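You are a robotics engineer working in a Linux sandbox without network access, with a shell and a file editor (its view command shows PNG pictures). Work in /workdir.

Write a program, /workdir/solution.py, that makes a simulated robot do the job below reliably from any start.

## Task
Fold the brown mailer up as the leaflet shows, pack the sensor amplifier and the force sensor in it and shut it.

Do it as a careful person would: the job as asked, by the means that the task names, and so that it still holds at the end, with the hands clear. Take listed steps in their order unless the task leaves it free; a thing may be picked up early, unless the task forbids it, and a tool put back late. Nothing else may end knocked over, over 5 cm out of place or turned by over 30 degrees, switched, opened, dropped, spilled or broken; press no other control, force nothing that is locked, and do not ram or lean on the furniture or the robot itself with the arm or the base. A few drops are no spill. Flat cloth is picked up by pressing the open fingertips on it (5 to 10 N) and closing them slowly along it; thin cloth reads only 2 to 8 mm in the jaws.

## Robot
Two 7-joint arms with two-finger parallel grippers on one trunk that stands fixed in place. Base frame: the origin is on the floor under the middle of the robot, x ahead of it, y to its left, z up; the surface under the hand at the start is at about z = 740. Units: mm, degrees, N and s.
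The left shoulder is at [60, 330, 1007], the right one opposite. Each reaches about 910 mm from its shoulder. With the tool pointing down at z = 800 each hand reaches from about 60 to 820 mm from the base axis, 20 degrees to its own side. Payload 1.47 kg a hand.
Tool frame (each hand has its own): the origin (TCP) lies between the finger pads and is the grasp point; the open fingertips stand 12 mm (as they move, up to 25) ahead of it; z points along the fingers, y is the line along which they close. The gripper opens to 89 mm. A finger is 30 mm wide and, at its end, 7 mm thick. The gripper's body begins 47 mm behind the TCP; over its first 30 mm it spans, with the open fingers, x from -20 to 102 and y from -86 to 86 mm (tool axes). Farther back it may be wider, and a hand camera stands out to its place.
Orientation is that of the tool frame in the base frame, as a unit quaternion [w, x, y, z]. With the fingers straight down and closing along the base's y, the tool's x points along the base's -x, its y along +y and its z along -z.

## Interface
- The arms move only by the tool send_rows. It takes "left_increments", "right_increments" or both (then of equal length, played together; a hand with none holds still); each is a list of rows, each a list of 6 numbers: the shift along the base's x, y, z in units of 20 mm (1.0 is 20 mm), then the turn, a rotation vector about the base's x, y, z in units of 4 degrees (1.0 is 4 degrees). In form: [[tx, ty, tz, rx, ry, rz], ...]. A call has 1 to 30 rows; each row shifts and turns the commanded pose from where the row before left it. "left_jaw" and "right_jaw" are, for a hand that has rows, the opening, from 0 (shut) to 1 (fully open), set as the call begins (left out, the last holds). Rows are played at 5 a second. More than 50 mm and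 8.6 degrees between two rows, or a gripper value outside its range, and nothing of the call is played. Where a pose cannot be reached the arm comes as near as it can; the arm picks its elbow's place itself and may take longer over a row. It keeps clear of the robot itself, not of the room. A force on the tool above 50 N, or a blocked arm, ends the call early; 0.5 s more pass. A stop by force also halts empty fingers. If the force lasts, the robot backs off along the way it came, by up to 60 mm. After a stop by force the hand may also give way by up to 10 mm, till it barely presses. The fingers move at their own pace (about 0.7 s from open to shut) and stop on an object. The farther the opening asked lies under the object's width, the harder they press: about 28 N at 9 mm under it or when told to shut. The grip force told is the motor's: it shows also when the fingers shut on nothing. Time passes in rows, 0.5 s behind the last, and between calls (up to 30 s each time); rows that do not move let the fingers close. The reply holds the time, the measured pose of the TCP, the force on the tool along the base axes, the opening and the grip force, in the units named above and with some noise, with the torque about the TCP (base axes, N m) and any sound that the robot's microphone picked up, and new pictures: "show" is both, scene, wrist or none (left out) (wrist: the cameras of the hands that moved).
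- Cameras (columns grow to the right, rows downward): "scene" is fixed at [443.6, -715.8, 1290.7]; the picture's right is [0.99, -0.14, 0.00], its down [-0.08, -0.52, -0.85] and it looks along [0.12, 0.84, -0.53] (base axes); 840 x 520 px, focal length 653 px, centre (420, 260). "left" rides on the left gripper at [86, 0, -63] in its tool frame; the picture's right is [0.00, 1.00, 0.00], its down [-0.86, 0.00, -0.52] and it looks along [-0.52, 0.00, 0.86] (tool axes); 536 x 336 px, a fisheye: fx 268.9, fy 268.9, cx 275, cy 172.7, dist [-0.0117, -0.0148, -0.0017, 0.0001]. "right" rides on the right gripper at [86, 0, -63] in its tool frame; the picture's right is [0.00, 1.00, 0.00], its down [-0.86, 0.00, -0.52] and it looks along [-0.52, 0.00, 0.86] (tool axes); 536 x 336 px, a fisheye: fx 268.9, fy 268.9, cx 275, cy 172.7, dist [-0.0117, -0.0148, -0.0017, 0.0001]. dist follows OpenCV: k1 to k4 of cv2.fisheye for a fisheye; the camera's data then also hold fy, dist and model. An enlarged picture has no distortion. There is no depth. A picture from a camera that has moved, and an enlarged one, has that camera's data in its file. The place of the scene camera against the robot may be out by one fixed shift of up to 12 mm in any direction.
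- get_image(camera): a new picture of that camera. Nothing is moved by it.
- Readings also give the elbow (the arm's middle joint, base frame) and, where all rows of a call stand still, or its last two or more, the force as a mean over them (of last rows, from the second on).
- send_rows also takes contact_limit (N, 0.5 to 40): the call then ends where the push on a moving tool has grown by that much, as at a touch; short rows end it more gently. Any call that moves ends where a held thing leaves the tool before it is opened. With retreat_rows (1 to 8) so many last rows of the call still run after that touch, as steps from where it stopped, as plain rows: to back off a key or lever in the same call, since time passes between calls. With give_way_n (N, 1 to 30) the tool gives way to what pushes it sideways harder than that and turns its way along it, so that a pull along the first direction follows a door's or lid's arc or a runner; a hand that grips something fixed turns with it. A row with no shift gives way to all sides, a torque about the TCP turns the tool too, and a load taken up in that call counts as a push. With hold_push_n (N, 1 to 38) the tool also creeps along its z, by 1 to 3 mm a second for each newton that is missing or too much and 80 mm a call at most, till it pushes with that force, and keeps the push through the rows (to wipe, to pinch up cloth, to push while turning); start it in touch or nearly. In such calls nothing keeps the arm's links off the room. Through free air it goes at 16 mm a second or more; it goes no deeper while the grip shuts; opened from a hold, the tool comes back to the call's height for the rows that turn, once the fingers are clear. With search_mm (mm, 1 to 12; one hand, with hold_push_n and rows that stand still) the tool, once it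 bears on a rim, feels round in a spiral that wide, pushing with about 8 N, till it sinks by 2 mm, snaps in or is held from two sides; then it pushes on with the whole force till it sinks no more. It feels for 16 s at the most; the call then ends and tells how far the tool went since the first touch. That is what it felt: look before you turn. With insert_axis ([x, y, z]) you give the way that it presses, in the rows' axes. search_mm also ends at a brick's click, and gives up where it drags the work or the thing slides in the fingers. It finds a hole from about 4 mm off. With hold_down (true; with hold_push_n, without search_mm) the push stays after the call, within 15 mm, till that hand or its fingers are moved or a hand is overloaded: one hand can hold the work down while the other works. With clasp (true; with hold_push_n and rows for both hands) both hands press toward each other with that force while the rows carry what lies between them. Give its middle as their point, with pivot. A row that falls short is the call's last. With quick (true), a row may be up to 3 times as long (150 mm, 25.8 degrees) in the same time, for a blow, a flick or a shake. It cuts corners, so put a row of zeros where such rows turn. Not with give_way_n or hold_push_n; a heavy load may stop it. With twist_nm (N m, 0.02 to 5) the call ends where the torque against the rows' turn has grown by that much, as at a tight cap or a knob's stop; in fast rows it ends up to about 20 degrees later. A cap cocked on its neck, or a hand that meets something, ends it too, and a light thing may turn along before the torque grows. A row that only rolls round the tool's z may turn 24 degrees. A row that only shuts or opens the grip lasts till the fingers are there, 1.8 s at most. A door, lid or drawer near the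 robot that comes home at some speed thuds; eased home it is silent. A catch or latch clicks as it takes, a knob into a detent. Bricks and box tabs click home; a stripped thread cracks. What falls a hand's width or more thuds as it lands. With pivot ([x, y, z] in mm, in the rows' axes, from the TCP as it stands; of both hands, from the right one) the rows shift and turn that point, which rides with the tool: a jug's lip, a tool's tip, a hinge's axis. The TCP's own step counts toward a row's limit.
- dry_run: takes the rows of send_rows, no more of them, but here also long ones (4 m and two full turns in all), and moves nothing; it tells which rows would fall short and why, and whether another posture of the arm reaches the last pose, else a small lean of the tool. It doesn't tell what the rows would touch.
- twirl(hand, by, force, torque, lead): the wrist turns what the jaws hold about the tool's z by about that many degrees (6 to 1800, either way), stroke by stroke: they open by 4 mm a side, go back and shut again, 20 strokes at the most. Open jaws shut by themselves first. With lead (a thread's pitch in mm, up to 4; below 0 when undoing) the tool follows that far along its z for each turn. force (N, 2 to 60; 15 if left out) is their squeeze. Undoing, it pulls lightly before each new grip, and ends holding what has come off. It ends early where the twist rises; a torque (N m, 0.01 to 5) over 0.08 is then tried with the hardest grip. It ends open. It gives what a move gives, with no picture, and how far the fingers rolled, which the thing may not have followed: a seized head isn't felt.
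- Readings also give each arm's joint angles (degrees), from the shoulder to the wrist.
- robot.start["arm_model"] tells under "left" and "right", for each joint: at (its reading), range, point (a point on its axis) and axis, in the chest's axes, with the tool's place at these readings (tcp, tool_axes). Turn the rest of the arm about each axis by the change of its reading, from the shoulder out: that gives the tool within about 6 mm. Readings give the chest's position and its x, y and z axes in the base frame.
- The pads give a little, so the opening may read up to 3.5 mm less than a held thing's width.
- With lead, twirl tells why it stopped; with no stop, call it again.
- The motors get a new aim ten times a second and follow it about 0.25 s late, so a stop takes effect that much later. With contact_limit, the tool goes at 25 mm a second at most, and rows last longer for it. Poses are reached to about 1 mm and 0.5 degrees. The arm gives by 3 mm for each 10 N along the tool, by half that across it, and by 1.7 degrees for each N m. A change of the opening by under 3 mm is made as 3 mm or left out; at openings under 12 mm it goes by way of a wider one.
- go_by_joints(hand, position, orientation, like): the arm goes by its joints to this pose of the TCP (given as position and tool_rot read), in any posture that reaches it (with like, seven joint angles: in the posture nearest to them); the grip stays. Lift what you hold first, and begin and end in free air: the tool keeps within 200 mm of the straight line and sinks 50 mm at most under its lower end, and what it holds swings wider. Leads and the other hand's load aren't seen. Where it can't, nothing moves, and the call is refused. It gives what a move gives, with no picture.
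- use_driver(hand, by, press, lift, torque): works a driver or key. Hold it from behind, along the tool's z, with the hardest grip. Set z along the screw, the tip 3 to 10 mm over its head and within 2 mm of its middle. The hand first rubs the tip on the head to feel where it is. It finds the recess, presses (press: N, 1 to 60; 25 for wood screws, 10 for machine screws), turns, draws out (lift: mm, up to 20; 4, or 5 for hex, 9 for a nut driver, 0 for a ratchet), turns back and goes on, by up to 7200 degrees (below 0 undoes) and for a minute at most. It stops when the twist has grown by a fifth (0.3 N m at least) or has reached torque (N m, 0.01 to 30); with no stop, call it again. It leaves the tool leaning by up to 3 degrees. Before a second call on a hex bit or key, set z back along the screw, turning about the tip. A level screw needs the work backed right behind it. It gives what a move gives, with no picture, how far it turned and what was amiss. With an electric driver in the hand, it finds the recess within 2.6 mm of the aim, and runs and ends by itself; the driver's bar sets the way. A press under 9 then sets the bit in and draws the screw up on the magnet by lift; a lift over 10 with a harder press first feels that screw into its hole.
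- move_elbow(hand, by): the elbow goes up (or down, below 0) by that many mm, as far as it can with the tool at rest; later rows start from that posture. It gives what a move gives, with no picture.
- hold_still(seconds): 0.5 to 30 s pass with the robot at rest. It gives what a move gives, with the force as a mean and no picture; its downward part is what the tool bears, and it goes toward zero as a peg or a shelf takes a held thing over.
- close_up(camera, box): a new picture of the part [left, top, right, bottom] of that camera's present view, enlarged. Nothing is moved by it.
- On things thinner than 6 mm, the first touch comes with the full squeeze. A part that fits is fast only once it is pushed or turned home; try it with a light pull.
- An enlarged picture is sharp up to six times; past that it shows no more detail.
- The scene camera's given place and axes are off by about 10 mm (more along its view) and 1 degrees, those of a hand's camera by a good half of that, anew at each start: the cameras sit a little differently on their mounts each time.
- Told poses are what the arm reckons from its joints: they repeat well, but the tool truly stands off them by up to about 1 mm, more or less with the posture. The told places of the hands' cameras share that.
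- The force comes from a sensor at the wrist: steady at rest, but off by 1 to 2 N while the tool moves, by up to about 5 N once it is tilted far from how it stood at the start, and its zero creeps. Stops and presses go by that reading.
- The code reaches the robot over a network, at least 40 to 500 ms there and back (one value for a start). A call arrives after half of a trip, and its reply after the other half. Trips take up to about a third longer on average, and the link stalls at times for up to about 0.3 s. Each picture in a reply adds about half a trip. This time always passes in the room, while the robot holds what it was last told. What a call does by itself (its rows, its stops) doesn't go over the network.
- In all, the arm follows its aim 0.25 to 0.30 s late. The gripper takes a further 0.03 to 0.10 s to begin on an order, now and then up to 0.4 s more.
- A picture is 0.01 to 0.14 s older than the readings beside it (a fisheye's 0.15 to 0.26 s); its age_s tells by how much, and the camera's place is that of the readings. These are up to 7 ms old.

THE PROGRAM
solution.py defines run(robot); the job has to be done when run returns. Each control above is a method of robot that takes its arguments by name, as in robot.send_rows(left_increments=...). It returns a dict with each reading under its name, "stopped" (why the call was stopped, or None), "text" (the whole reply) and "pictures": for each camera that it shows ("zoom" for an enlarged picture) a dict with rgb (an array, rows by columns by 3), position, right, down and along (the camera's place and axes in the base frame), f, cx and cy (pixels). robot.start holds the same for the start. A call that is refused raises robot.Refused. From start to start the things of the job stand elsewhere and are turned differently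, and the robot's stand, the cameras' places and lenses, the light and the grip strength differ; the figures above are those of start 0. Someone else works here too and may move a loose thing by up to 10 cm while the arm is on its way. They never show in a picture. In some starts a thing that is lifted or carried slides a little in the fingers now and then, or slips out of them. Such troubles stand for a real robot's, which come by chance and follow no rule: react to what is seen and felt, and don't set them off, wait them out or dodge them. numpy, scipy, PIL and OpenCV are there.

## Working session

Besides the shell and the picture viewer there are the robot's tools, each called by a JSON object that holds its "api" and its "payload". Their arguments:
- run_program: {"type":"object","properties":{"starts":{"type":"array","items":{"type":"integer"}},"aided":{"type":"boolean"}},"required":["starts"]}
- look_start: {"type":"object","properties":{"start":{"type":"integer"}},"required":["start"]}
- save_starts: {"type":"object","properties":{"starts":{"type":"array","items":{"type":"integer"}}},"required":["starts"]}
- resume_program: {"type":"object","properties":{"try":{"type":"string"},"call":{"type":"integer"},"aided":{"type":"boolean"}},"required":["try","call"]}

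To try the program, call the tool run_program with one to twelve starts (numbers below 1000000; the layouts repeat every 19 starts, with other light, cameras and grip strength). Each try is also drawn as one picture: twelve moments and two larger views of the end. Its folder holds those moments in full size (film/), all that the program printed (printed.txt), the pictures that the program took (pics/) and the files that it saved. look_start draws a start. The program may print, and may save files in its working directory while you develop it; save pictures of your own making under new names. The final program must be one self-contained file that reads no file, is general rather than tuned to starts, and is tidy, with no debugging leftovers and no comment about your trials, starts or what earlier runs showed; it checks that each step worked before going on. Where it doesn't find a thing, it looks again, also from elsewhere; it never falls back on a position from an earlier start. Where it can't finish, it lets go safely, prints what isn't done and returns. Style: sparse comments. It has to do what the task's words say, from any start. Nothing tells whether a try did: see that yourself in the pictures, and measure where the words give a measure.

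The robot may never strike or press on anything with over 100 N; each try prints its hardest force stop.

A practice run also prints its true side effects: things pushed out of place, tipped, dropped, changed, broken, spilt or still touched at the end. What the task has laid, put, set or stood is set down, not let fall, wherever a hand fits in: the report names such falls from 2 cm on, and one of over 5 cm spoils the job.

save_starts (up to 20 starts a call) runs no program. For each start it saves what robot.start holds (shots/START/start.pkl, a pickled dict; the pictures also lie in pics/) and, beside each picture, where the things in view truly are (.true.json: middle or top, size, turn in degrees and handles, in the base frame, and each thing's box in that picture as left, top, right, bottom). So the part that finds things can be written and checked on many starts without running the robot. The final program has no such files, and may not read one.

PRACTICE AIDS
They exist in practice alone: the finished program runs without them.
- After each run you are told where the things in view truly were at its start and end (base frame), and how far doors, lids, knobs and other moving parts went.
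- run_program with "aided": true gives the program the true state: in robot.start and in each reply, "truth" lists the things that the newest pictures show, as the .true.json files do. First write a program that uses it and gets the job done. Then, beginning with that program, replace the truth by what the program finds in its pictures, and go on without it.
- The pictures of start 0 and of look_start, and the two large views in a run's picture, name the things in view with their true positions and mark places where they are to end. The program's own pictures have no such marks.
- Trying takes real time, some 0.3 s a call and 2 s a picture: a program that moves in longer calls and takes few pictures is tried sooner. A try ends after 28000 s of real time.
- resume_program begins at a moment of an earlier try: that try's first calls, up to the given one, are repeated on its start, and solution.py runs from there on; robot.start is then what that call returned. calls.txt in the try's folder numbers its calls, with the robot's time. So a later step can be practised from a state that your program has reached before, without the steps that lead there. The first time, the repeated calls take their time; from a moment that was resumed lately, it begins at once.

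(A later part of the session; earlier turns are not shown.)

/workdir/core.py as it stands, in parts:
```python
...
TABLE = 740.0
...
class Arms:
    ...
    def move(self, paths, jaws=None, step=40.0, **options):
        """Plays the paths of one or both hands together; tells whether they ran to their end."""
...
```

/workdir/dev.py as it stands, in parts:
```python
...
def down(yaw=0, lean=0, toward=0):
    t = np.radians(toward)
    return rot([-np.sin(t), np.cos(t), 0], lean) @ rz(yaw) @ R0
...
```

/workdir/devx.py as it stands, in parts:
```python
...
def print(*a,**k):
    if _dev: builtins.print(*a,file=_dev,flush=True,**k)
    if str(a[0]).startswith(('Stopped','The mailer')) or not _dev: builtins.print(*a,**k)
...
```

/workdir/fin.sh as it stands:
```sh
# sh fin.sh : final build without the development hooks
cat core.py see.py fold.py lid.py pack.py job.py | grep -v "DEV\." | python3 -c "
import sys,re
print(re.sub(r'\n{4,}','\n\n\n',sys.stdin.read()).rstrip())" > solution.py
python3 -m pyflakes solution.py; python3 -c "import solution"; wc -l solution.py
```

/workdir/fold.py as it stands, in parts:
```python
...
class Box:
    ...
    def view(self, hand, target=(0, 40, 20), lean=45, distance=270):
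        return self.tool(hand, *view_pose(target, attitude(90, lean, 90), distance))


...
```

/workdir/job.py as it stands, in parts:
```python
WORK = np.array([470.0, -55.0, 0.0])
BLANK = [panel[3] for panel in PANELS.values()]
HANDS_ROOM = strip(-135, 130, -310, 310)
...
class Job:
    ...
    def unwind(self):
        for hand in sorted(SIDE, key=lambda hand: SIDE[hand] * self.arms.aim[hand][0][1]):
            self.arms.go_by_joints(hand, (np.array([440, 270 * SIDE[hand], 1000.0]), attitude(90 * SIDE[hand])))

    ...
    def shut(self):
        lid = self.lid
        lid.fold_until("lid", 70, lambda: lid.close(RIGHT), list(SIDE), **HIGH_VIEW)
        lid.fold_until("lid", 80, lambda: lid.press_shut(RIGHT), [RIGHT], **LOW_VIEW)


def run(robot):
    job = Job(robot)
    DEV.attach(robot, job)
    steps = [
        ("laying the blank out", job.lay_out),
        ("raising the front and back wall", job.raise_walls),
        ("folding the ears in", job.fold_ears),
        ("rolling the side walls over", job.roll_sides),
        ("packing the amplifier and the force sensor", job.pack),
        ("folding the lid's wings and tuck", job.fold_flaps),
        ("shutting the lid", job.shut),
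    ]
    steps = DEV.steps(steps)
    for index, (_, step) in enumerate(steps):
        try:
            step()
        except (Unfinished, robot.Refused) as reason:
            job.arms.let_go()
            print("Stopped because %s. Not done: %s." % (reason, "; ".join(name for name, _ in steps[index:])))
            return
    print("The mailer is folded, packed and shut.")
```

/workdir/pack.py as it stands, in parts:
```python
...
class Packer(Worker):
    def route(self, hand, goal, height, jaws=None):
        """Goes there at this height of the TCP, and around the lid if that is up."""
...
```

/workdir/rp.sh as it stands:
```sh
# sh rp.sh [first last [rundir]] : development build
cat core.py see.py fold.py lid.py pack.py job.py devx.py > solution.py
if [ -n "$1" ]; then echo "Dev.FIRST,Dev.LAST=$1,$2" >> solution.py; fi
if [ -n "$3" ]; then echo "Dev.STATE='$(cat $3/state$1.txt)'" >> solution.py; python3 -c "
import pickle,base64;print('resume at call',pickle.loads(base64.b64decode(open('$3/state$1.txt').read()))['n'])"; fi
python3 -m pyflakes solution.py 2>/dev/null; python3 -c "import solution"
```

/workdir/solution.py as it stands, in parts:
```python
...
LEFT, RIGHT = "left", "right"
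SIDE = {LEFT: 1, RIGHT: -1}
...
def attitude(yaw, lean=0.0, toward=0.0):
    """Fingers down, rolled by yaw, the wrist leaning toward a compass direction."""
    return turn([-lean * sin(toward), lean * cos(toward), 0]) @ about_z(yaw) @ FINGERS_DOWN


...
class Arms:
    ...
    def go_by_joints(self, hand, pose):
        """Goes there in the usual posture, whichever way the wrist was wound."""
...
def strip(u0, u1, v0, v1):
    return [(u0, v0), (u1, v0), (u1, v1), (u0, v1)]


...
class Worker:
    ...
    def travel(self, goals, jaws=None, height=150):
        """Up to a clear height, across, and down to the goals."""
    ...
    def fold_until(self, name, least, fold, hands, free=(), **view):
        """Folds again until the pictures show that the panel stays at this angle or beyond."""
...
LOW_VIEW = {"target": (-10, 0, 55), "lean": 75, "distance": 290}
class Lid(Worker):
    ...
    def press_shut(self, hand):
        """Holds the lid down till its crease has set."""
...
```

```bash
cd /workdir && cat lid.py pack.py devx.py
```

```text
LID, WING = 89.8, 72.4
HIGH_VIEW = {"target": (0, 20, 70), "lean": 52}
LOW_VIEW = {"target": (-10, 0, 55), "lean": 75, "distance": 290}


class Lid(Worker):
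    def pose(self, hand, along, v, inside, rot, width=0.0, finger=0, lid=0):
        """A pose in the frame of the lid, which leans forward from upright by that angle."""
        axes = turn([0, -lid, 0])
        return self.box.pose(hand, [BACK, 0, CARD / 2 + 58] + axes @ [-inside, v, along], axes @ rot, width, finger)

    def pinch_lid(self, hand):
        """Makes sure that this hand holds the upright lid, reaching over its flat wing."""
        arms, rot = self.arms, attitude(90, 70, 90)

        def pinch():
            self.measure(list(SIDE), ("back", "lid"))
            self.travel({hand: self.pose(hand, 75, 140, 0, rot, 70)}, {hand: 70})
            arms.move({hand: self.pose(hand, 50, 62, 0, rot, 70)})
            arms.move({hand: self.pose(hand, 50, 62, 0, rot)}, {hand: 0})
            arms.wait(0.5)
            if not self.has_card(hand):
                self.unpinch_lid(hand)

        if not self.has_card(hand):
            self.repeat(pinch, lambda: self.has_card(hand), "the lid could not be gripped")

    def unpinch_lid(self, hand):
        self.arms.grip(hand, 50)
        self.arms.back_off(hand, 85)

    def fold_wing(self, hand, along, angle=151):
        """Sweeps the wing round with one finger and squeezes it toward the lid between both."""
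        arms, rot = self.arms, attitude(90, 65, 90)
        reach = tip_reach(rot, [0, -1, 0], 0)

        def pose(out, inside, width=50):
            return self.pose(hand, along, WING + out + reach, inside, rot, width, 1)

        self.travel({hand: pose(70, -40)}, {hand: 50}, 120)
        arms.move({hand: [pose(*p) for p in ((25, -35), (25, -14), (27, 7), (19, 24))]}, step=20)
        arms.move({hand: [pose(*p) for p in ((1, 34), (-16, 34), (-26, 30))]}, step=20)
        tight = 26 * np.tan(np.radians(180 - angle)) + 1.1
        arms.move({hand: pose(-26, tight, tight + 1)}, {hand: tight + 1})
        arms.wait(5)
        # A wing that snaps back loses part of its set, so it is let go slowly.
        for inside in (20, 26, 32):
            arms.move({hand: pose(-26, inside, inside + 1)}, {hand: inside + 1}, step=4)
        arms.move({hand: pose(-24, 32)}, {hand: 50})
        arms.move({hand: pose(8, 32)}, step=4)
        arms.move({hand: pose(70, 32)})
        self.box.folds[hand + " wing"] = 88

    def fold_held_wing(self, hand):
        self.pinch_lid(OTHER[hand])
        self.fold_wing(hand, 54)

    def fold_free_wing(self, hand):
        """Folds a wing low down, while the other hand holds the far side wall."""
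        arms, other, rot = self.arms, OTHER[hand], attitude(0, 35, 180)
        self.travel({other: self.box.pose(other, (-42, 78.2, 85), rot)}, {other: 26}, 120)
        arms.move({other: self.box.pose(other, (-12, 78.2, 42), rot)}, step=20)
        arms.grip(other, 0)
        if self.has_card(hand):
            self.unpinch_lid(hand)
        self.fold_wing(hand, 34)
        arms.grip(other, 26)
        arms.back_off(other, 60)

    def fold_tuck(self, hand, angle=128, v=30):
        arms, rot = self.arms, attitude(90, 15, 90)

        def pose(out, inside, width=50):
            return self.pose(hand, LID + out + 3, v, inside, rot, width, 1)

        self.pinch_lid(OTHER[hand])
        arms.move({hand: [self.pose(hand, LID + 10, 140, 0, rot, 50, 1), self.pose(hand, LID + 28, 120, -35, rot, 50, 1)]}, {hand: 50})
        arms.move({hand: [pose(*p) for p in ((28, -35), (28, -14), (29, 7), (20, 25), (1, 33), (-16, 34), (-22, 33))]}, step=20)
        inside = 22 * np.tan(np.radians(180 - angle)) + 1.1
        arms.move({hand: pose(-22, inside, inside + 1)}, {hand: inside + 1})
        arms.wait(3)
        arms.move({hand: pose(-20, 35)}, {hand: 50})
        arms.move({hand: [pose(-5, 34), pose(40, 34), self.pose(hand, LID + 40, 140, 70, rot)]}, step=20)
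        self.box.folds["tuck"] = angle - 58

    def close(self, hand, v=10):
        """Swings the lid down in the fork of the fingers, the front one bending the tuck in behind the front wall."""
        arms, box = self.arms, self.box
        folds = dict(box.folds)
        start = np.clip(folds["lid"], 0, 38)

        def fork(lid, askew=25, width=28, out=0):
            rot = turn([0, askew, 0]) @ attitude(90, 0, 90)
            return self.pose(hand, LID - 24.6 + out, v, -CARD / 2 - max(0, width - 38) / 2, rot, width, -1, lid)

        above, astride = fork(start, width=60, out=60), fork(start, width=60)
        wings_in = [fork(lid) for lid in np.linspace(start, 40, 6)]
        tuck_in = [fork(50), fork(56), fork(62, 29), fork(67, 39)]
        down = [fork(lid, askew, 38) for lid, askew in ((71, 53), (75, 67), (79, 79), (85, 85), (90, 90))]
        self.travel({hand: above}, {hand: 60}, 200)
        arms.move({hand: astride}, step=15)
        arms.move({hand: fork(start, width=38)}, {hand: 38})
        arms.move({hand: wings_in}, {hand: 28}, step=10)
        # A wing that has landed on its wall holds the lid back, and the box slides along instead.
        box.folds.update({"lid": 35, "tuck": 120})
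        self.locate(self.eyes.look([OTHER[hand]]), ("lid",))
        caught = box.folds["lid"] < 28
        if not caught and arms.move({hand: tuck_in}, step=10, contact_limit=10) and arms.move({hand: down[:3]}, {hand: 38}, step=10, contact_limit=10):
            DEV.show('tucked')
            arms.move({hand: down[3:]}, step=10)
            arms.press(hand, 6)
            DEV.show('closed')
            arms.let_up(hand)
            arms.move({hand: raised(arms.aim[hand], 30)})
            box.folds.update({"back": 91, "lid": 88, "tuck": 90})
            return
        arms.move({hand: wings_in[::-1]}, step=10)
        arms.move({hand: astride}, {hand: 60})
        arms.move({hand: above}, step=15)
        box.folds = {**folds, "lid": 8 if caught else 25}
        for side in SIDE if caught else ():
            self.measure(list(SIDE), ("lid",), **HIGH_VIEW)
            self.fold_free_wing(side)

    def press_shut(self, hand):
        """Holds the lid down till its crease has set."""
        goal = self.box.touch(hand, (-28, 0, 60), UP, attitude(90))
        self.travel({hand: raised(goal, 20)}, {hand: 0}, 100)
        self.arms.move({hand: raised(goal, 6)}, step=8)
        self.arms.press(hand, 20, rows=8)
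        self.arms.wait(10)
        DEV.show('pressed')
        self.arms.let_up(hand)
        self.box.folds["lid"] = 90


PACKING_LEAN, GRIP_HEIGHT, CARRY_HEIGHT = 16, 12, 42


class Item:
    """A thing to pack. Its spot is x, y and the direction across which it is gripped."""

    def __init__(self, name, detect, width, radius, room):
        self.name, self.detect, self.width, self.radius, self.room = name, detect, width, radius, room
        self.round = width == 2 * radius
        self.spot, self.seat = None, 0.0

    def see(self, views, around=(590, -20), extent=(300, 480), height=0.0, cell=1.5):
        """The spot on which the pictures agree best, if any."""
        points = grid(np.subtract(around[:2], extent), np.add(around[:2], extent), cell, height)
        found = np.array([one for view in views for one in self.detect(view, points, cell)]).reshape(-1, 4)
        near = np.linalg.norm(found[:, None, 1:3] - found[:, 1:3], axis=2) < 25
        support = near @ found[:, 0] + 0.01 * found[:, 0]
        return found[support.argmax(), 1:] if support.max(initial=0) > 0.45 else None

    def grasp(self, hand, spot, height, lean=PACKING_LEAN):
        rot = about_z(spot[2]) @ attitude(0, lean, 180)
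        return np.array([spot[0], spot[1], TABLE + height]) - (tip_ahead(self.width) - 4) * rot[:, 2], rot


class Packer(Worker):
    def route(self, hand, goal, height, jaws=None):
        """Goes there at this height of the TCP, and around the lid if that is up."""
        start, side, legs = self.arms.aim[hand], SIDE[hand], []
        if "back" not in self.box.folds or np.linalg.norm(goal[0][:2] - start[0][:2]) < 40:
            return self.travel({hand: goal}, jaws, height)
        for position, rot in (start, goal):
            u, v, z = self.box.from_base(position)
            z = max(z, height)
            spots = [(u, v, z), (u, side * max(250, side * v), z)]
            if abs(v) < 130 and u < BACK:
                spots[1:] = (-18, v, z), (-18, 135 * side, z), (-18, 150 * side, height), (-18, 250 * side, height)
            legs.append([(self.box.to_base(spot), rot) for spot in spots])
        return self.arms.move({hand: legs[0] + legs[1][::-1] + [goal]}, jaws)

    def stand_by(self, hand):
        """Takes the idle hand out of the way, to where it sees the mailer once that stands."""
        goal = self.box.view(hand, (-15, 50, 20)) if "back" in self.box.folds else (np.array([430, WORK[1] + 330 * SIDE[hand], TABLE + 170]), attitude(0))
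        self.route(hand, goal, 130, {hand: 0})

    def search(self, item):
        self.arms.move({hand: (np.r_[position[:2], max(position[2], TABLE + 240)], rot) for hand, (position, rot) in self.arms.aim.items()})
        views = []
        for look in TABLE_LOOKS + SPARE_LOOKS:
            views += self.eyes.look_at_table(*look)
            item.spot = item.see(views)
            DEV.item(item)
            if item.spot is not None:
                return
        raise Unfinished("the %s is nowhere to be seen" % item.name)

    def plan_grasp(self, item):
        """The hand, the spot with the direction of that hand's grip, and the lean at which it reaches."""
        hand = LEFT if item.spot[1] > WORK[1] else RIGHT
        side, (x, y, direction) = SIDE[hand], item.spot
        if item.round:
            direction = np.clip(np.degrees(np.arctan2(y - 330 * side, x - 60)), -20, 20)
        spot = np.array([x, y, side * ((side * direction + 30) % 180 - 30)])
        leans = PACKING_LEAN, 0, 28, -15, 38, -30
        return hand, spot, leans[int(np.argmax([min(10, spare_reach(hand, item.grasp(hand, spot, 85, lean))) for lean in leans]))]

    def holds(self, hand, item):
        return abs(self.arms.width(hand) - item.width + 1) < 5

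    def seat(self, hand, item, spot, height):
        """How far the hand's camera sees the held item off the spot, along the width of the fingers."""
        seen = item.see(self.eyes.look([hand]), spot, (70, 70), height - GRIP_HEIGHT, 0.8)
        DEV.held(item, seen, spot)
        return item.seat if seen is None else (seen[:2] - spot[:2]) @ about_z(spot[2])[:2, 0]

    def pick(self, item):
        """Takes the item and lifts it; gives the hand and its lean."""
        arms = self.arms
        for _ in range(8):
            hand, spot, lean = self.plan_grasp(item)
            self.stand_by(OTHER[hand])
            self.route(hand, item.grasp(hand, spot, 85, lean), 110, {hand: item.width + 30})
            item.spot = item.see(self.eyes.look([hand]), spot, (150, 150), cell=0.8)
            DEV.item(item)
            if item.spot is None:
                self.search(item)
                continue
            same_hand, now, _ = self.plan_grasp(item)
            if same_hand != hand or np.abs(now - spot).max() > 12:
                continue
            arms.move({hand: item.grasp(hand, now, 32, lean)}, step=25)
            if arms.move({hand: item.grasp(hand, now, GRIP_HEIGHT, lean)}, step=5, contact_limit=6):
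                arms.grip(hand, 0)
                if self.holds(hand, item):
                    item.seat = np.clip(self.seat(hand, item, now, GRIP_HEIGHT), -6, 6)
                    arms.move({hand: item.grasp(hand, now, CARRY_HEIGHT, lean)}, step=15)
                if self.holds(hand, item):
                    return hand, lean
            arms.grip(hand, FULL)
            arms.move({hand: item.grasp(hand, now, 85, lean)})
        raise Unfinished("the %s could not be picked up" % item.name)

    def set_down(self, item, hand, lean, goal, floor, height, opening):
        """Carries the held item over the goal and lowers it there; tells whether it is out of the hand."""
        arms, aim = self.arms, np.array(goal, float)
        self.route(hand, item.grasp(hand, goal, height, lean), CARRY_HEIGHT + 20)
        if self.holds(hand, item):
            aim[:2] -= (self.seat(hand, item, goal, height) - item.seat) * about_z(goal[2])[:2, 0]
            arms.move({hand: item.grasp(hand, aim, height, lean)})
            arms.move({hand: item.grasp(hand, aim, floor + GRIP_HEIGHT - 5, lean)}, step=5, contact_limit=4)
            DEV.show('set', [hand])
        if self.holds(hand, item) and arms.pose(hand)[0][2] > item.grasp(hand, aim, floor + GRIP_HEIGHT + 12, lean)[0][2]:
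            arms.move({hand: item.grasp(hand, aim, height, lean)}, step=20)
            return False
        arms.grip(hand, item.width + opening)
        arms.move({hand: (np.r_[arms.aim[hand][0][:2], TABLE + 110], arms.aim[hand][1])}, step=20)
        item.spot = np.array(goal, float)
        return True

    def park(self, item, table, allowed, unwanted):
        """Moves the item to the nearest bare place that is allowed, and if possible not unwanted."""
        own = np.linalg.norm(table.points[..., :2] - item.spot[:2], axis=2)
        bare = table.CELL * ndimage.distance_transform_edt(table.bare | (own < item.radius + 8))
        fits = allowed & (bare > item.radius + 10)
        cost = own + table.points[..., 0] + 1000 * unwanted - 3 * np.minimum(bare, item.radius + 30)
        spots = [np.r_[point[:2], 0] for point in table.points[fits][np.argsort(cost[fits])]]
        hand, _, lean = self.plan_grasp(item)
        spot = next((spot for spot in spots if min(spare_reach(hand, item.grasp(hand, spot, 85, angle)) for angle in (lean, PACKING_LEAN)) > 20), None)
        if spot is None:
            raise Unfinished("there is no room for the %s" % item.name)
        DEV.say('park', item.name, item.spot, spot)
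        if not self.set_down(item, *self.pick(item), spot, 0, CARRY_HEIGHT, 20):
            raise Unfinished("the %s could not be set aside" % item.name)

    def pack(self, item, side):
        box = self.box

        def put_in():
            hand, lean = self.pick(item)
            for _ in range(2 if lean == PACKING_LEAN else 0):
                self.measure([OTHER[hand]], ("lid",), target=(-15, 50, 20))
                if self.set_down(item, hand, lean, np.r_[box.to_base((3, 28.5 * side, 0))[:2], box.place[2]], CARD, 88, 5):
                    break
            else:
                # Where the side flap lay, the table is bare and within easy reach.
                self.set_down(item, hand, lean, np.r_[box.to_base((0, 190 * SIDE[hand], 0))[:2], 0], 0, CARRY_HEIGHT, 20)
            self.stand_by(hand)

        def packed():
            item.spot = item.see(self.measure(list(SIDE), ("lid",), target=(-20, 0, 0), lean=35), box.place, (90, 110), CARD, 0.8)
            DEV.say('packed?', item.name, item.spot is not None and np.r_[box.from_base([*item.spot[:2], 0])[:2], item.spot[2]])
            if item.spot is not None and np.all(np.abs(box.from_base([*item.spot[:2], 0])[:2]) < (25, 56)):
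                return True
            self.search(item)
            return False

        self.repeat(put_in, packed, "the %s would not go in" % item.name, 5)

np.set_printoptions(precision=1, suppress=True, linewidth=200)
from scipy.spatial import cKDTree
def short(n):
    return n[13:].replace('left ', 'L').replace('right ', 'R').replace(' wall', '').replace('wall ', '').replace('front ear', 'fe').replace('back ear', 'be').replace('lid wing', 'wing').replace(' flap', '')
FIX={'front wall':(-46,0),'back wall':(46.2,0),'left outer wall':(0,80.7),'right outer wall':(0,-80.7)}
def hand_points(w):
    t=tip_ahead(w);B=[((-20,20),(-50,50),(-80,-47)),((-37,37),(-50,50),(-165,-80)),((-57,-30),(-16,16),(-122,-77)),((79,105),(-13,13),(-93,-67)),((-42,42),(-42,42),(-290,-165))]
    for s in (1,-1):
        for x,a,b,d0,d1 in ((14,0,6.5,0,39),(9,0,12.5,7,42),(14,0,18,42,55),(14,10,50,60,72)):
            B.append(((-x,x),sorted((s*(w/2+a),s*(w/2+b))),(t-d1,t-d0)))
    return np.vstack([np.stack(np.meshgrid(*[np.linspace(a,b,2+int((b-a)/14)) for a,b in box]),-1).reshape(-1,3) for box in B])
FIX.update({'lid':(104.2,0)})
import builtins
_dev=open('dev.txt','w') if __name__!='solution' or not __import__('os').path.exists('rp.sh') else None
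def print(*a,**k):
    if _dev: builtins.print(*a,file=_dev,flush=True,**k)
    if str(a[0]).startswith(('Stopped','The mailer')) or not _dev: builtins.print(*a,**k)
class Dev:
    FIRST,LAST,STATE=0,9,None
    def attach(s,robot,job):
        import json
        s.r=robot;s.job=job;s.a=arms=job.arms;s.box=job.box;s.T={};s.fresh={};s.gap=s.slack=s.near=999;s.n=0;s.log=open('log.txt','w');s.jl=open('joints.txt','w')
        s.aided='truth' in robot.start;s.Refused=robot.Refused
        for n in('send_rows','hold_still','get_image','go_by_joints','move_elbow'):
            def wrap(n):
                f=getattr(robot,n)
                def g(**k):
                    rep=f(**k);s.n+=1
                    if n=='send_rows': s.jl.write(json.dumps([s.n,rep['left_joint angles'],rep['right_joint angles'],rep['left_elbow'],rep['right_elbow']])+'\n');s.jl.flush()
                    if n=='get_image':
                        for t in rep.get('truth') or []: s.T[t['name']]=t;s.fresh[t['name']]=t
                    else:
                        if n!='hold_still': s.fresh={}
                        extra=[l[:110] for l in rep['text'].split('\n') if l and 'stops so far' not in l and 'trunk or arm so far' not in l and not l.startswith(('left_','right_','clock','chest','left joints','right joints'))]
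                        if extra: print('  #%d'%s.n,' | '.join(extra).replace('; the commanded pose is now the measured one','').replace('stopped in ',''))
                    return rep
                return g
            setattr(s,n,wrap(n))
        arms.robot=s
        om=arms.move
        def move(paths,jaws=None,**k):
            s.check(paths,jaws or {})
            ok=om(paths,jaws,**k)
            if not ok and 'contact_limit' not in k : print('  !! #%d'%s.n,list(paths),(arms.reading['stopped'] or 'astray')[:100],[(arms.pose(h)[0]-(p[-1] if isinstance(p,list) else p)[0]) for h,p in paths.items()])
            return ok
        arms.move=move
    def steps(s,steps):
        import pickle,base64
        job=s.job
        if s.STATE:
            st=pickle.loads(base64.b64decode(s.STATE));job.box.place,job.box.folds=st['place'],st['folds']
            for h in SIDE: job.eyes.mounts[h][:]=st['mounts'][h]
            for i,p in zip(job.items,st['spots']): i.spot=p
            job.arms.aim=st['aim'];s.n=st['n']
            if st['edge']: job.table=type('T',(),dict(zip(('front_edge','right_edge'),np.r_[st['edge'],-265])))
        def wrap(k,name,f):
            def g():
                st=dict(place=job.box.place,folds=job.box.folds,mounts=job.eyes.mounts,spots=[i.spot for i in job.items],aim=job.arms.aim,edge=job.table and (job.table.front_edge,job.table.right_edge),n=s.n)
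                open('state%d.txt'%k,'wb').write(base64.b64encode(pickle.dumps(st)))
                print('== %d %s #%d t%.0f'%(k,f.__name__,s.n,s.a.reading['clock']),'gap %.0f slack %.0f'%(s.gap,s.slack));s.gap=s.slack=999
                f()
            return name,g
        return [wrap(k,*x) for k,x in enumerate(steps)][s.FIRST:s.LAST+1]
    def check(s,paths,jaws):
        if not paths: return
        P=s.a.subdivide({h:p if isinstance(p,list) else [p] for h,p in paths.items()},40)
        H={h:hand_points(jaws.get(h,s.a.width(h))) for h in SIDE}
        for i in range(len(list(P.values())[0])):
            q={h:P[h][i] if h in P else s.a.aim[h] for h in SIDE}
            if np.linalg.norm(q[LEFT][0]-q[RIGHT][0])<330:
                W={h:H[h]@q[h][1].T+q[h][0] for h in SIDE}
                s.gap=min(s.gap,cKDTree(W[LEFT]).query(W[RIGHT],distance_upper_bound=100)[0].min()+s.n*1e-6)
                if s.gap<12 and getattr(s,'warned',0)!=s.n and abs(s.gap-cKDTree(W[LEFT]).query(W[RIGHT])[0].min())<.01: s.warned=s.n;print('  gap #%d row %d %.0f'%(s.n+1,i,s.gap),list(P))
            for h in P: s.slack=min(s.slack,spare_reach(h,q[h]))
    def true_place(s):
        A=[];B=[];m=s.fresh.get('brown mailer')
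        for t in s.fresh.values():
            n=t['name'][13:]
            if n in FIX and (n!='lid' or 'back' not in s.box.folds): A.append(FIX[n]);B.append(t['pivot'][:2])
        if m is None: return np.full(3,np.nan)
        A=np.array(A+[(0,0)],float);B=np.array(B+[m['centre'][:2]],float);a=(m['yaw']+180)%180-90
        if len(A)>2:
            x=A-A.mean(0);y=B-B.mean(0)
            a=np.clip((a+np.degrees(np.arctan2((x[:,0]*y[:,1]-x[:,1]*y[:,0]).sum(),(x*y).sum())))/2,a-.5,a+.5)
        return np.r_[(B-A@about_z(a)[:2,:2].T).mean(0),a]
    def compare(s,place,folds,free,share,views=None):
        import json
        t=s.true_place();A={t['name'][13:].replace(' wall','').replace(' flap','').replace('lid wing','wing'):t['now'] for t in s.fresh.values() if 'now' in t}
        print('#%d'%s.n,place,'err',place-t if s.aided else '','q%.2f'%share,' '.join('%s %.0f'%(n,folds[n])+('/%.0f'%A[n] if n in A else '') for n in free))
        s.log.write(json.dumps(dict(n=s.n,place=list(place),folds=folds,true=list(t),angles=A,prior=[list(s.box.place),s.box.folds],mounts={h:list(m) for h,m in s.job.eyes.mounts.items()}))+'\n');s.log.flush()
        new={short('brown mailer '+n):round(a) for n,a in A.items() if n not in free}
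        old=getattr(s,'old',{});ch={n:a for n,a in new.items() if abs(a-old.get(n,0))>1.5};s.old={**old,**ch}
        if ch: print('    ',' '.join('%s %d'%x for x in sorted(ch.items())))
    def item(s,item):
        t=s.T.get(item.name)
        print('   ',item.name[:6],item.spot,(item.spot-[*t['centre'][:2],0 if item.round else item.spot[2]-((item.spot[2]-t['yaw']+90)%180-90)]) if t and item.spot is not None else '')
    def held(s,item,seen,aim):
        t=s.fresh.get(item.name)
        print('    held',None if seen is None else seen-aim,t and (np.array(t['centre'][:2])-aim[:2],t['tilt']))
    def say(s,*a): print('   ',*a)
    def show(s,tag='',hands=(LEFT,RIGHT)):
        o=[]
        for h in hands:
            p,R=s.a.pose(h);w=s.a.width(h);q=s.box.from_base(p+tip_ahead(w)*R[:,2])
            if q[2]<130: o.append('%s %s F%s w%.1f'%(h[0].upper(),q,about_z(-s.box.place[2])@s.a.force(h),w))
        print('  ',tag,*[' '.join(x.split()) for x in o])
DEV=Dev()
def ang(tag,hand,names=('outer wall','wall top','inner wall')):
    s=DEV;s.fresh={};want=['brown mailer '+hand+' '+n for n in names]+['brown mailer back wall']
    for c in (OTHER[hand],'scene',hand):
        s.get_image(camera=c)
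        if all(w in s.fresh for w in want[:-1]): break
    p,R=s.a.pose(hand);w=s.a.width(hand);q=s.box.from_base(p+tip_ahead(w)*R[:,2])
    print('  ',tag,[s.fresh[w]['now'] if w in s.fresh else None for w in want],q,'F',about_z(-s.box.place[2])@s.a.force(hand),'w',w,'g',s.a.reading[hand+'_grasp_force'])
```

```bash
cd /workdir && cat see.py
```

```text
def symmetric(half):
    return half + [(u, -v) for u, v in half[::-1]]


def strip(u0, u1, v0, v1):
    return [(u0, v0), (u1, v0), (u1, v1), (u0, v1)]


def blank_panels():
    """Each panel's parent, a point and the direction of its hinge, and its outline in the flat blank."""
    ear = [(48.2, 78.3), (48.2, 116), (52, 119.7), (86.2, 119.7), (100.7, 95), (101.8, 78.3)]
    wing = [(106, 72.4), (107, 81), (109.6, 87.5), (115.4, 97.3), (122.6, 105.7), (132.3, 114.2), (143, 122.3), (170.6, 122.3), (188.6, 72.4)]
    panels = {
        "base": (None, (0, 0), (0, 0), strip(-46, 46.2, -80.6, 80.6)),
        "front": ("base", (-46, 0), (0, 1), symmetric([(-92.7, 2.4), (-97, 8.8), (-103.3, 11), (-103.3, 78.3), (-46, 78.3)])),
        "back": ("base", (46.2, 0), (0, -1), strip(46.2, 104.2, -78.3, 78.3)),
        "lid": ("back", (104.2, 0), (0, -1), strip(104.2, 194, -72.4, 72.4)),
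        "tuck": ("lid", (194, 0), (0, -1), symmetric([(194, 68.7), (220, 68.7), (231, 66.3), (239.5, 60.5), (244.2, 53), (245.8, 44)])),
    }
    for hand, side in SIDE.items():
        for name, parent, hinge, outline in (
            ("front ear", "front", 78.3, [(-u, v) for u, v in ear]),
            ("back ear", "back", 78.3, ear),
            ("wing", "lid", 72.4, wing),
            ("outer", "base", 80.6, strip(-46.5, 46.5, 80.6, 138.8)),
            ("top", hand + " outer", 138.8, strip(-43.5, 43.5, 138.8, 143.6)),
            ("inner", hand + " top", 143.6, [(-43.3, 143.6), (43.3, 143.6), (40.3, 199.4), (-40.3, 199.4)]),
        ):
            panels[hand + " " + name] = parent, (0, side * hinge), (side, 0), [(u, side * v) for u, v in outline]
    return panels


def border(outline, spacing=4.0):
    """Points along a flat outline, with the outward direction at each."""
    corners = np.array([(u, v, 0.0) for u, v in outline])
    sense = np.sign(np.cross(corners, np.roll(corners, -1, 0))[:, 2].sum())
    points, outward = [], []
    for a, b in zip(corners, np.roll(corners, -1, 0)):
        length = np.linalg.norm(b - a)
        count = max(1, round(length / spacing))
        points += [a + (b - a) * (k + 0.5) / count for k in range(count)]
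        outward += [sense * np.cross(b - a, UP) / length] * count
    return np.array(points), np.array(outward)


PANELS = blank_panels()
BORDERS = {name: border(panel[3]) for name, panel in PANELS.items()}
PANEL_ENDS = np.cumsum([len(points) for points, _ in BORDERS.values()])[:-1]
MOUNT_SPREAD = [0.7, 0.7, 0.7, 5, 5, 8, 0.3]
POSE_SPREAD = [0.1, 0.1, 0.1, 0.6, 0.6, 0.6, 0.01]


def panel_frames(place, folds):
    """The rotation and shift that take each panel from the flat blank to where it is."""
    frames = {None: (about_z(place[2]), np.array([place[0], place[1], TABLE + CARD / 2]))}
    for name, (parent, point, axis, _) in PANELS.items():
        (rot, shift), point = frames[parent], np.array([*point, 0.0])
        own = rot @ turn(np.array([*axis, 0.0]) * folds[name]) if folds.get(name) else rot
        frames[name] = own, shift + rot @ point - own @ point
    return frames


def mailer_rim(place, folds):
    """Rows of (point, outward direction, offset to one face) along the edges of all panels."""
    frames, rows = panel_frames(place, folds), []
    for name, (points, outward) in BORDERS.items():
        rot, shift = frames[name]
        rows.append(np.stack([points @ rot.T + shift, outward @ rot.T, np.tile(rot[:, 2] * CARD / 2, (len(points), 1))], 1))
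    return np.vstack(rows)


def brownness(rgb):
    return (rgb[..., 0] - rgb[..., 2]) / (rgb.sum(-1) + 0.1)


def is_card(rgb):
    return (brownness(rgb) > 0.09) & (rgb[..., 1] > 0.55 * rgb[..., 0]) & (rgb[..., 1] > rgb[..., 2]) & (rgb.sum(-1) > 0.4)


def is_bare(rgb):
    return (np.abs(brownness(rgb)) < 0.07) & (rgb.min(-1) > 0.35)


def is_blue(rgb):
    return (brownness(rgb) < -0.11) & (rgb[..., 2] > 1.2 * rgb[..., 1])


def grid(low, high, cell, height=0.0):
    x, y = np.meshgrid(np.arange(low[0], high[0], cell), np.arange(low[1], high[1], cell), indexing="ij")
    return np.stack([x, y, np.full(x.shape, TABLE + height)], -1)


def fill(shape, polygons):
    mask = np.zeros(shape[:2], np.uint8)
    for polygon in polygons:
        cv2.fillPoly(mask, [np.round(np.asarray(polygon) * 8).astype(np.int32)], 1, shift=3)
    return mask


class View:
    """A hand camera's picture.

    Its told axes, place and focal length are corrected by the camera's mount and by this one pose's error.
    """

    def __init__(self, picture, mount):
        self.picture, self.mount, self.pose_error = picture, mount, np.zeros(7)
        self.axes = np.array([picture[key] for key in ("right", "down", "along")], float)
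        rgb = picture["rgb"].astype(np.float32)
        dimmest = np.where(rgb.max(2) < 250, rgb.min(2), 0)
        self.rgb = rgb / np.median(rgb[dimmest >= np.percentile(dimmest, 90)], axis=0)
        card, grey = is_card(self.rgb).astype(np.uint8), np.log(self.rgb.mean(-1) + 0.05)
        self.evidence = card * 1.0 - is_bare(self.rgb)
        detail = np.abs(cv2.GaussianBlur(grey, None, 0.6) - cv2.GaussianBlur(grey, None, 1.6))
        self.roughness = cv2.blur(detail * cv2.morphologyEx(card, cv2.MORPH_CLOSE, np.ones((5, 5))), (3, 3))

    def project(self, points, nudge=0):
        mount, picture = self.mount + self.pose_error + nudge, self.picture
        x, y, z = np.moveaxis(((points - picture["position"]) @ self.axes.T - mount[3:6]) @ turn(mount[:3]), -1, 0)
        off = np.hypot(x, y) + 1e-9
        angle = np.minimum(np.arctan2(off, z), 1.4)
        scale = angle * np.polyval([*picture["dist"][::-1], 1], angle ** 2) / off * (1 + mount[6] / 100)
        return np.stack([picture["cx"] + picture["f"] * scale * x, picture["cy"] + picture["fy"] * scale * y], -1)

    def colours(self, pixels):
        """White-balanced colours at a two-dimensional array of pixels; black outside the picture."""
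        return cv2.remap(self.rgb, pixels.astype(np.float32), None, cv2.INTER_LINEAR)

    def overhead(self, points):
        return self.colours(self.project(points))

    def cover(self, points):
        return fill(self.rgb.shape, np.split(self.project(points), PANEL_ENDS))

    def edges(self, rim, reach):
        """Finds the edges between card and table near the model's outline.

        Gives the rim's rows that matched, the face that shows at each, the edges' pixels and normals,
        and how many rows could have matched.
        """
        points, outward, thickness = rim.transpose(1, 0, 2)
        pixels = self.project(points)
        tangent = self.project(points + np.cross(outward, thickness)) - pixels
        normal = tangent[:, ::-1] * [1, -1] / (np.linalg.norm(tangent, axis=1, keepdims=True) + 1e-9)
        out, face = (((self.project(points + step) - pixels) * normal).sum(1, keepdims=True) for step in (outward, thickness))
        normal, face = normal * np.sign(out), np.sign(face * out)
        pixels = self.project(points + face * thickness)
        covered = self.cover(points + thickness) | self.cover(points - thickness)
        probes = pixels[:, None] + normal[:, None] * np.array([2.0, 3.5, 5.0])[:, None]
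        exposed = cv2.remap(covered, probes.astype(np.float32), None, cv2.INTER_NEAREST, borderValue=1).max(1) == 0
        steps = np.arange(-reach - 3, reach + 3.1, 0.5)
        rgb = self.colours(pixels[:, None] + normal[:, None] * steps[:, None])
        drop = -ndimage.gaussian_filter1d(rgb[..., 0] - rgb[..., 2], 2.0, axis=1, order=1)[:, 5:-5]
        drop *= is_card(rgb[:, :-10]) & is_bare(rgb[:, 10:])
        at, rows = drop[:, 1:-1].argmax(1) + 1, np.arange(len(rim))
        before, peak, after = (drop[rows, at + k] for k in (-1, 0, 1))
        found = exposed & (peak > 0.006) & (peak >= before) & (peak >= after)
        offset = steps[at + 5] + 0.25 * (after - before) / (2 * peak - before - after + 1e-9)
        unhidden = (is_card(rgb) | is_bare(rgb))[:, [0, -1]].all(1)
        return rows[found], face[found], (pixels + normal * offset[:, None])[found], normal[found], (exposed & unhidden).sum()


def search_blank(views, cell=4.0, half=68):
    """The place at which the flat blank covers the most brown and leaves the least around it."""
    points = grid((200, -550), (900, 450), cell, CARD)
    colours = [view.overhead(points) for view in views]
    evidence = np.mean([is_card(rgb) * 1.0 - is_bare(rgb) for rgb in colours], 0).astype(np.float32)
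    found = []
    for angle in range(-180, 180, 4):
        shape = fill((2 * half + 1,) * 2, [(panel[3] @ about_z(angle)[:2, :2].T)[:, ::-1] / cell + half for panel in PANELS.values()])
        template = (2.0 * shape - cv2.dilate(shape, np.ones((11, 11), np.uint8))).astype(np.float32)
        score = cv2.filter2D(evidence, -1, template, borderType=cv2.BORDER_CONSTANT) / np.abs(template).sum()
        found.append((score.max(), *points[np.unravel_index(score.argmax(), score.shape)][:2], angle))
    return np.array(max(found)[1:])


def coverage(views, points):
    return sum((view.cover(points) * view.evidence).sum() for view in views)


def search_place(views, place, folds):
    """The place near this one at which the model covers the most brown."""
    points = mailer_rim(np.zeros(3), folds)[:, 0]
    for step in (1, 0.3):
        places = place + step * np.mgrid[-4:5, -4:5, -3:4].reshape(3, -1).T * [25, 25, 10]
        place = max(places, key=lambda one: coverage(views, points @ about_z(one[2]).T + [*one[:2], 0]))
    return place


def search_folds(views, place, folds, free):
    for name in free:
        options = {change: {**folds, name: folds.get(name, 0) + change} for change in range(-90, 31, 5)}
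        folds = options[max(options, key=lambda change: coverage(views, mailer_rim(place, options[change])[:, 0]) - 5 * abs(change))]
    return folds


def fold_by_cut_edge(views, place, folds, name):
    """Against other card a flap shows only by the flutes in its cut edge."""
    _, hinge, axis, _ = PANELS[name]
    points = BORDERS[name][0]
    points = points[np.abs(np.cross(points - [*hinge, 0], [*axis, 0])[:, 2]) > 6]

    def score(angle):
        rot, shift = panel_frames(place, {**folds, name: angle})[name]
        edge = points @ rot.T + shift
        edge = edge[None, edge[:, 2] >= min(TABLE + 35, np.median(edge[:, 2]))]
        return sum(cv2.remap(view.roughness, view.project(edge).astype(np.float32), None, cv2.INTER_LINEAR).mean() for view in views)

    return max(range(0, 121, 2), key=score)


def fit_mailer(views, place, folds, free=(), mounts=(), reaches=(16, 8, 4, 3)):
    """Lays the model's outline on the pictures' edges by its place, the free folds and the given mounts.

    Gives the place, the folds and the share of the outline that fits in the worst picture.
    """
    model = np.r_[place, [folds.get(name, 0) for name in free]]
    corrections = [*mounts, *(view.pose_error for view in views)]
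    for correction in corrections:
        correction[:] = 0
    expected = np.concatenate([model, *corrections])
    spread = np.r_[30, 30, 15, [8] * len(free), MOUNT_SPREAD * len(mounts), POSE_SPREAD * len(views)]

    def unpack(values):
        return values[:3], {**folds, **dict(zip(free, values[3:]))}

    def misses(change=0, nudge=0):
        rim = mailer_rim(*unpack(model + change))
        return np.concatenate([((view.project(rim[rows, 0] + face * rim[rows, 2], nudge) - pixels) * normal).sum(1)
                               for view, (rows, face, pixels, normal, _) in zip(views, matches)])

    for reach in reaches:
        matches = [view.edges(mailer_rim(*unpack(model)), reach) for view in views]
        counts = [len(match[0]) for match in matches]
        for _ in range(4):
            miss = misses()
            by_model = np.transpose([misses(change=step) - miss for step in 0.1 * np.eye(len(model))]) / 0.1
            by_camera = np.transpose([misses(nudge=step) - miss for step in 0.1 * np.eye(7)]) / 0.1
            slopes = np.hstack([by_model] + [by_camera * np.repeat([one is view.mount or one is view.pose_error for view in views], counts)[:, None]
                                             for one in corrections])
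            weighted = slopes.T / (max(1.0, reach / 3) ** 2 + miss ** 2)
            pull = weighted @ miss + (np.concatenate([model, *corrections]) - expected) / spread ** 2
            steps = np.linalg.solve(weighted @ slopes + np.diag(spread ** -2.0), pull)
            model -= steps[:len(model)]
            for correction, step in zip(corrections, steps[len(model):].reshape(-1, 7)):
                correction -= step
    fitting = np.split(np.abs(misses()) < 2, np.cumsum(counts)[:-1])
    return (*unpack(model), min((fits.sum() / match[4] for fits, match in zip(fitting, matches) if match[4] >= 30), default=0))


def amplifiers(view, points, cell):
    """Blue blocks of the amplifier's size, as (score, x, y, direction of the long side)."""
    top, foot = view.overhead(points + 17 * UP), view.overhead(points)
    hulls = []
    for rgb in (top, foot):
        mask = cv2.morphologyEx(is_blue(cv2.blur(rgb, (2 * int(1 / cell) + 1,) * 2)).astype(np.uint8), cv2.MORPH_OPEN, np.ones((3, 3), np.uint8))
        mask = cv2.morphologyEx(mask, cv2.MORPH_CLOSE, np.ones((int(8 / cell) | 1,) * 2, np.uint8))
        hulls.append(fill(mask.shape, [cv2.convexHull(contour) for contour in cv2.findContours(mask, cv2.RETR_EXTERNAL, cv2.CHAIN_APPROX_SIMPLE)[0]]))
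    found = []
    for contour in cv2.findContours(hulls[0] & hulls[1], cv2.RETR_EXTERNAL, cv2.CHAIN_APPROX_SIMPLE)[0]:
        corners = cv2.boxPoints(cv2.minAreaRect(contour))[:, ::-1] * cell + points[0, 0, :2]
        short, long = sorted((corners[1] - corners[0], corners[2] - corners[1]), key=np.linalg.norm)
        error = np.hypot(np.linalg.norm(long) + cell - 70, np.linalg.norm(short) + cell - 42)
        if error < 20:
            around = foot[np.abs(np.linalg.norm(points[..., :2] - corners.mean(0), axis=2) - 55) < 6]
            if (is_bare(around) | is_card(around)).mean() > 0.3:
                found.append((1 - error / 30, *corners.mean(0), np.degrees(np.arctan2(long[1], long[0]))))
    return found


def force_sensors(view, points, cell):
    """Pale discs with a ring of six dark holes, as (score, x, y, 0)."""
    rgb = view.overhead(points + 18.5 * UP)
    grey = np.log(rgb.mean(-1) + 0.1)
    holes = cv2.GaussianBlur(grey, None, 4 / cell) - cv2.GaussianBlur(grey, None, 1.3 / cell)
    pale = cv2.blur(((np.abs(brownness(rgb)) < 0.08) & (rgb.min(-1) > 0.25)).astype(np.float32), (int(30 / cell) | 1,) * 2)
    shifts = [np.float32([[1, 0, 19 / cell * cos(angle)], [0, 1, 19 / cell * sin(angle)]]) for angle in range(0, 360, 6)]
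    ring = [cv2.warpAffine(holes, shift, holes.shape[::-1]) for shift in shifts]
    score = np.max([np.min(ring[k::10], 0) - np.max(ring[(k + 5) % 10::10], 0).clip(0) for k in range(10)], 0) * (pale > 0.7)
    peaks = (score == ndimage.maximum_filter(score, int(30 / cell))) & (score > 0.025)
    return [(min(1.0, 8 * score[i, j]), *points[i, j, :2], 0.0) for i, j in np.argwhere(peaks)]


class TableMap:
    """Where the table is bare, on a grid."""

    LOW, HIGH, CELL = (250, -520), (880, 480), 5.0

    def __init__(self, views):
        self.points = grid(self.LOW, self.HIGH, self.CELL)
        bare = seen = 0
        for view in views:
            pixels, ray = view.project(self.points), self.points - view.picture["position"]
            clear_of_fingers = (pixels[..., 1] > 2) & (pixels[..., 1] < 0.66 * len(view.rgb))
            usable = clear_of_fingers & (np.abs(pixels[..., 0] - view.picture["cx"]) < 215) & (np.linalg.norm(ray[..., :2], axis=2) < -1.3 * ray[..., 2])
            bare, seen = bare + (usable & is_bare(view.colours(pixels))), seen + usable
        self.bare = bare > 0.7 * seen
        wide = ndimage.binary_opening(self.bare, np.ones((5, 5)))
        self.front_edge = self.LOW[0] + self.CELL * np.percentile([*wide.argmax(0)[wide.any(0)], len(wide)], 20)
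        self.right_edge = self.LOW[1] + self.CELL * np.percentile([*wide.argmax(1)[wide.any(1)], 0], 35)

    def cell(self, spot):
        return tuple(np.clip(np.round((np.array(spot[:2]) - self.LOW) / self.CELL), 0, np.array(self.bare.shape) - 1).astype(int))

    def clearance(self, places, outlines):
        """The distance from these outlines at all of these places; below zero inside them."""
        polygons = [((outline @ about_z(place[2])[:2, :2].T + place[:2] - self.LOW) / self.CELL)[:, ::-1] for place in places for outline in outlines]
        inside = fill(self.bare.shape, polygons) > 0
        return self.CELL * (ndimage.distance_transform_edt(~inside) - ndimage.distance_transform_edt(inside))


def view_pose(target, rot, distance):
    """The hand's pose from which its camera sees the target, clear of the fingers."""
    return np.array(target, float) - rot @ (LENS + distance * SIGHT), rot


class Eyes:
    def __init__(self, arms):
        self.arms = arms
        self.mounts = {hand: np.zeros(7) for hand in SIDE}

    def look(self, hands):
        self.arms.wait(0.6)
        return [View(self.arms.robot.get_image(camera=hand)["pictures"][hand], self.mounts[hand]) for hand in hands]

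    def look_at_table(self, x, y, spread, yaw, lean, toward, distance):
        """Both hands look at once, to the left and to the right of a place."""
        poses = {hand: view_pose((x, y + side * spread, TABLE), attitude(side * yaw, lean, side * toward), distance) for hand, side in SIDE.items()}
        self.arms.move(poses, {LEFT: FULL, RIGHT: FULL})
        return self.look(SIDE)
```

```bash
cd /workdir && python3 - <<'E'
s=open('job.py').read()
s=s.replace('''        lid.fold_until("lid", 80, lambda: lid.press_shut(RIGHT), [RIGHT], **LOW_VIEW)
''','''        lid.fold_until("lid", 80, lambda: lid.press_shut(RIGHT), [RIGHT], **LOW_VIEW)

    def stand_clear(self):
        self.lid.travel(RESTING)
''')
s=s.replace('''            self.arms.go_by_joints(hand, (np.array([440, 270 * SIDE[hand], 1000.0]), attitude(90 * SIDE[hand])))''','''            self.arms.go_by_joints(hand, RESTING[hand])''')
s=s.replace('''BLANK = [panel''','''RESTING = {hand: (np.array([440, 270 * side, 1000.0]), attitude(90 * side)) for hand, side in SIDE.items()}
BLANK = [panel''')
s=s.replace('''        ("shutting the lid", job.shut),
''','''        ("shutting the lid", job.shut),
        ("taking the hands clear", job.stand_clear),
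''')
open('job.py','w').write(s)
E
sh fin.sh 2>&1 | tail -2; python3 - <<'E'
import ast,re
src=open('/workdir/solution.py').read()
t=ast.parse(src)
# unused names
import collections
names=collections.Counter(n.id for n in ast.walk(t) if isinstance(n,ast.Name) and isinstance(n.ctx,ast.Load))
attrs=collections.Counter(n.attr for n in ast.walk(t) if isinstance(n,ast.Attribute) and isinstance(n.ctx,ast.Load))
for n in ast.walk(t):
    if isinstance(n,(ast.FunctionDef,ast.ClassDef)) and not names[n.name] and not attrs[n.name] and not n.name.startswith('__'): print('unused def',n.name)
    if isinstance(n,ast.Name) and isinstance(n.ctx,ast.Store) and not names[n.id] and not attrs[n.id] and n.id!='_': print('unused name',n.id,n.lineno)
    if isinstance(n,ast.Attribute) and isinstance(n.ctx,ast.Store) and not attrs[n.attr]: print('unused attr',n.attr,n.lineno)
for f in ast.walk(t):
    if isinstance(f,ast.FunctionDef):
        ld={n.id for n in ast.walk(f) if isinstance(n,ast.Name) and isinstance(n.ctx,ast.Load)}
        st={n.id for n in ast.walk(f) if isinstance(n,ast.Name) and isinstance(n.ctx,ast.Store)}|{a.arg for a in f.args.args}
        for x in st-ld-{'_','self'}: print('unused local',f.name,x)
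for i,l in enumerate(src.split('\n'),1):
    if len(l)>150: print(i,len(l))
print([l.strip() for l in src.split('\n') if '#' in l])
E
```

```text
python3.13: No module named pyflakes
1407 solution.py
unused def run
unused local grasp hand
527 153
1085 151
1152 154
1233 151
['# Open fingers that were merely pushed apart also count as having let something go.', '# The arm gives sideways as it presses; take that pull off the card.', '# A small first lift sets the crease, so that the edge stays off the table for the full swing.', '# Rocking lets the pads slip under a moderate force.', '# Take the load off first, or the hand would drop on the floor as it opens.', '# A wing that snaps back loses part of its set, so it is let go slowly.', '# A wing that has landed on its wall holds the lid back, and the box slides along instead.', '# Where the side flap lay, the table is bare and within easy reach.', '# From here on the mailer is seen from the sides, as in these two pictures.']
```

```bash
cd /workdir && mkdir -p old/c10 && cp core.py see.py fold.py lid.py pack.py job.py old/c10/ && sed -i 's/\.grasp(hand, /.grasp(/g; s/def grasp(self, hand, /def grasp(self, /' pack.py && python3 - <<'E'
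def rep(f,a,b):
    s=open(f).read(); assert s.count(a)==1,(f,a); open(f,'w').write(s.replace(a,b))
rep('see.py','''            usable = clear_of_fingers & (np.abs(pixels[..., 0] - view.picture["cx"]) < 215) & (np.linalg.norm(ray[..., :2], axis=2) < -1.3 * ray[..., 2])
''','''            steep = np.linalg.norm(ray[..., :2], axis=2) < -1.3 * ray[..., 2]
            usable = clear_of_fingers & steep & (np.abs(pixels[..., 0] - view.picture["cx"]) < 215)
''')
rep('lid.py','''        if not caught and arms.move({hand: tuck_in}, step=10, contact_limit=10) and arms.move({hand: down[:3]}, {hand: 38}, step=10, contact_limit=10):
''','''        gently = {"step": 10, "contact_limit": 10}
        if not caught and arms.move({hand: tuck_in}, **gently) and arms.move({hand: down[:3]}, {hand: 38}, **gently):
''')
rep('pack.py','''        goal = self.box.view(hand, (-15, 50, 20)) if "back" in self.box.folds else (np.array([430, WORK[1] + 330 * SIDE[hand], TABLE + 170]), attitude(0))
        self.route(hand, goal, 130, {hand: 0})
''','''        aside = np.array([430, WORK[1] + 330 * SIDE[hand], TABLE + 170]), attitude(0)
        self.route(hand, self.box.view(hand, (-15, 50, 20)) if "back" in self.box.folds else aside, 130, {hand: 0})
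''')
E
grep -n "grasp(" pack.py | head -30; sh fin.sh 2>&1 | tail -1; awk 'length>148{print FILENAME": "FNR": "length}' solution.py
```

```text
22:    def grasp(self, spot, height, lean=PACKING_LEAN):
58:    def plan_grasp(self, item):
66:        return hand, spot, leans[int(np.argmax([min(10, spare_reach(hand, item.grasp(spot, 85, lean))) for lean in leans]))]
81:            hand, spot, lean = self.plan_grasp(item)
83:            self.route(hand, item.grasp(spot, 85, lean), 110, {hand: item.width + 30})
89:            same_hand, now, _ = self.plan_grasp(item)
92:            arms.move({hand: item.grasp(now, 32, lean)}, step=25)
93:            if arms.move({hand: item.grasp(now, GRIP_HEIGHT, lean)}, step=5, contact_limit=6):
97:                    arms.move({hand: item.grasp(now, CARRY_HEIGHT, lean)}, step=15)
101:            arms.move({hand: item.grasp(now, 85, lean)})
107:        self.route(hand, item.grasp(goal, height, lean), CARRY_HEIGHT + 20)
110:            arms.move({hand: item.grasp(aim, height, lean)})
111:            arms.move({hand: item.grasp(aim, floor + GRIP_HEIGHT - 5, lean)}, step=5, contact_limit=4)
113:        if self.holds(hand, item) and arms.pose(hand)[0][2] > item.grasp(aim, floor + GRIP_HEIGHT + 12, lean)[0][2]:
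114:            arms.move({hand: item.grasp(aim, height, lean)}, step=20)
128:        hand, _, lean = self.plan_grasp(item)
129:        spot = next((spot for spot in spots if min(spare_reach(hand, item.grasp(spot, 85, angle)) for angle in (lean, PACKING_LEAN)) > 20), None)
1409 solution.py
solution.py: 490: 150
solution.py: 540: 150
solution.py: 875: 150
```

```bash
cd /workdir && sh rp.sh && wc -l solution.py
```

```text
1547 solution.py
```

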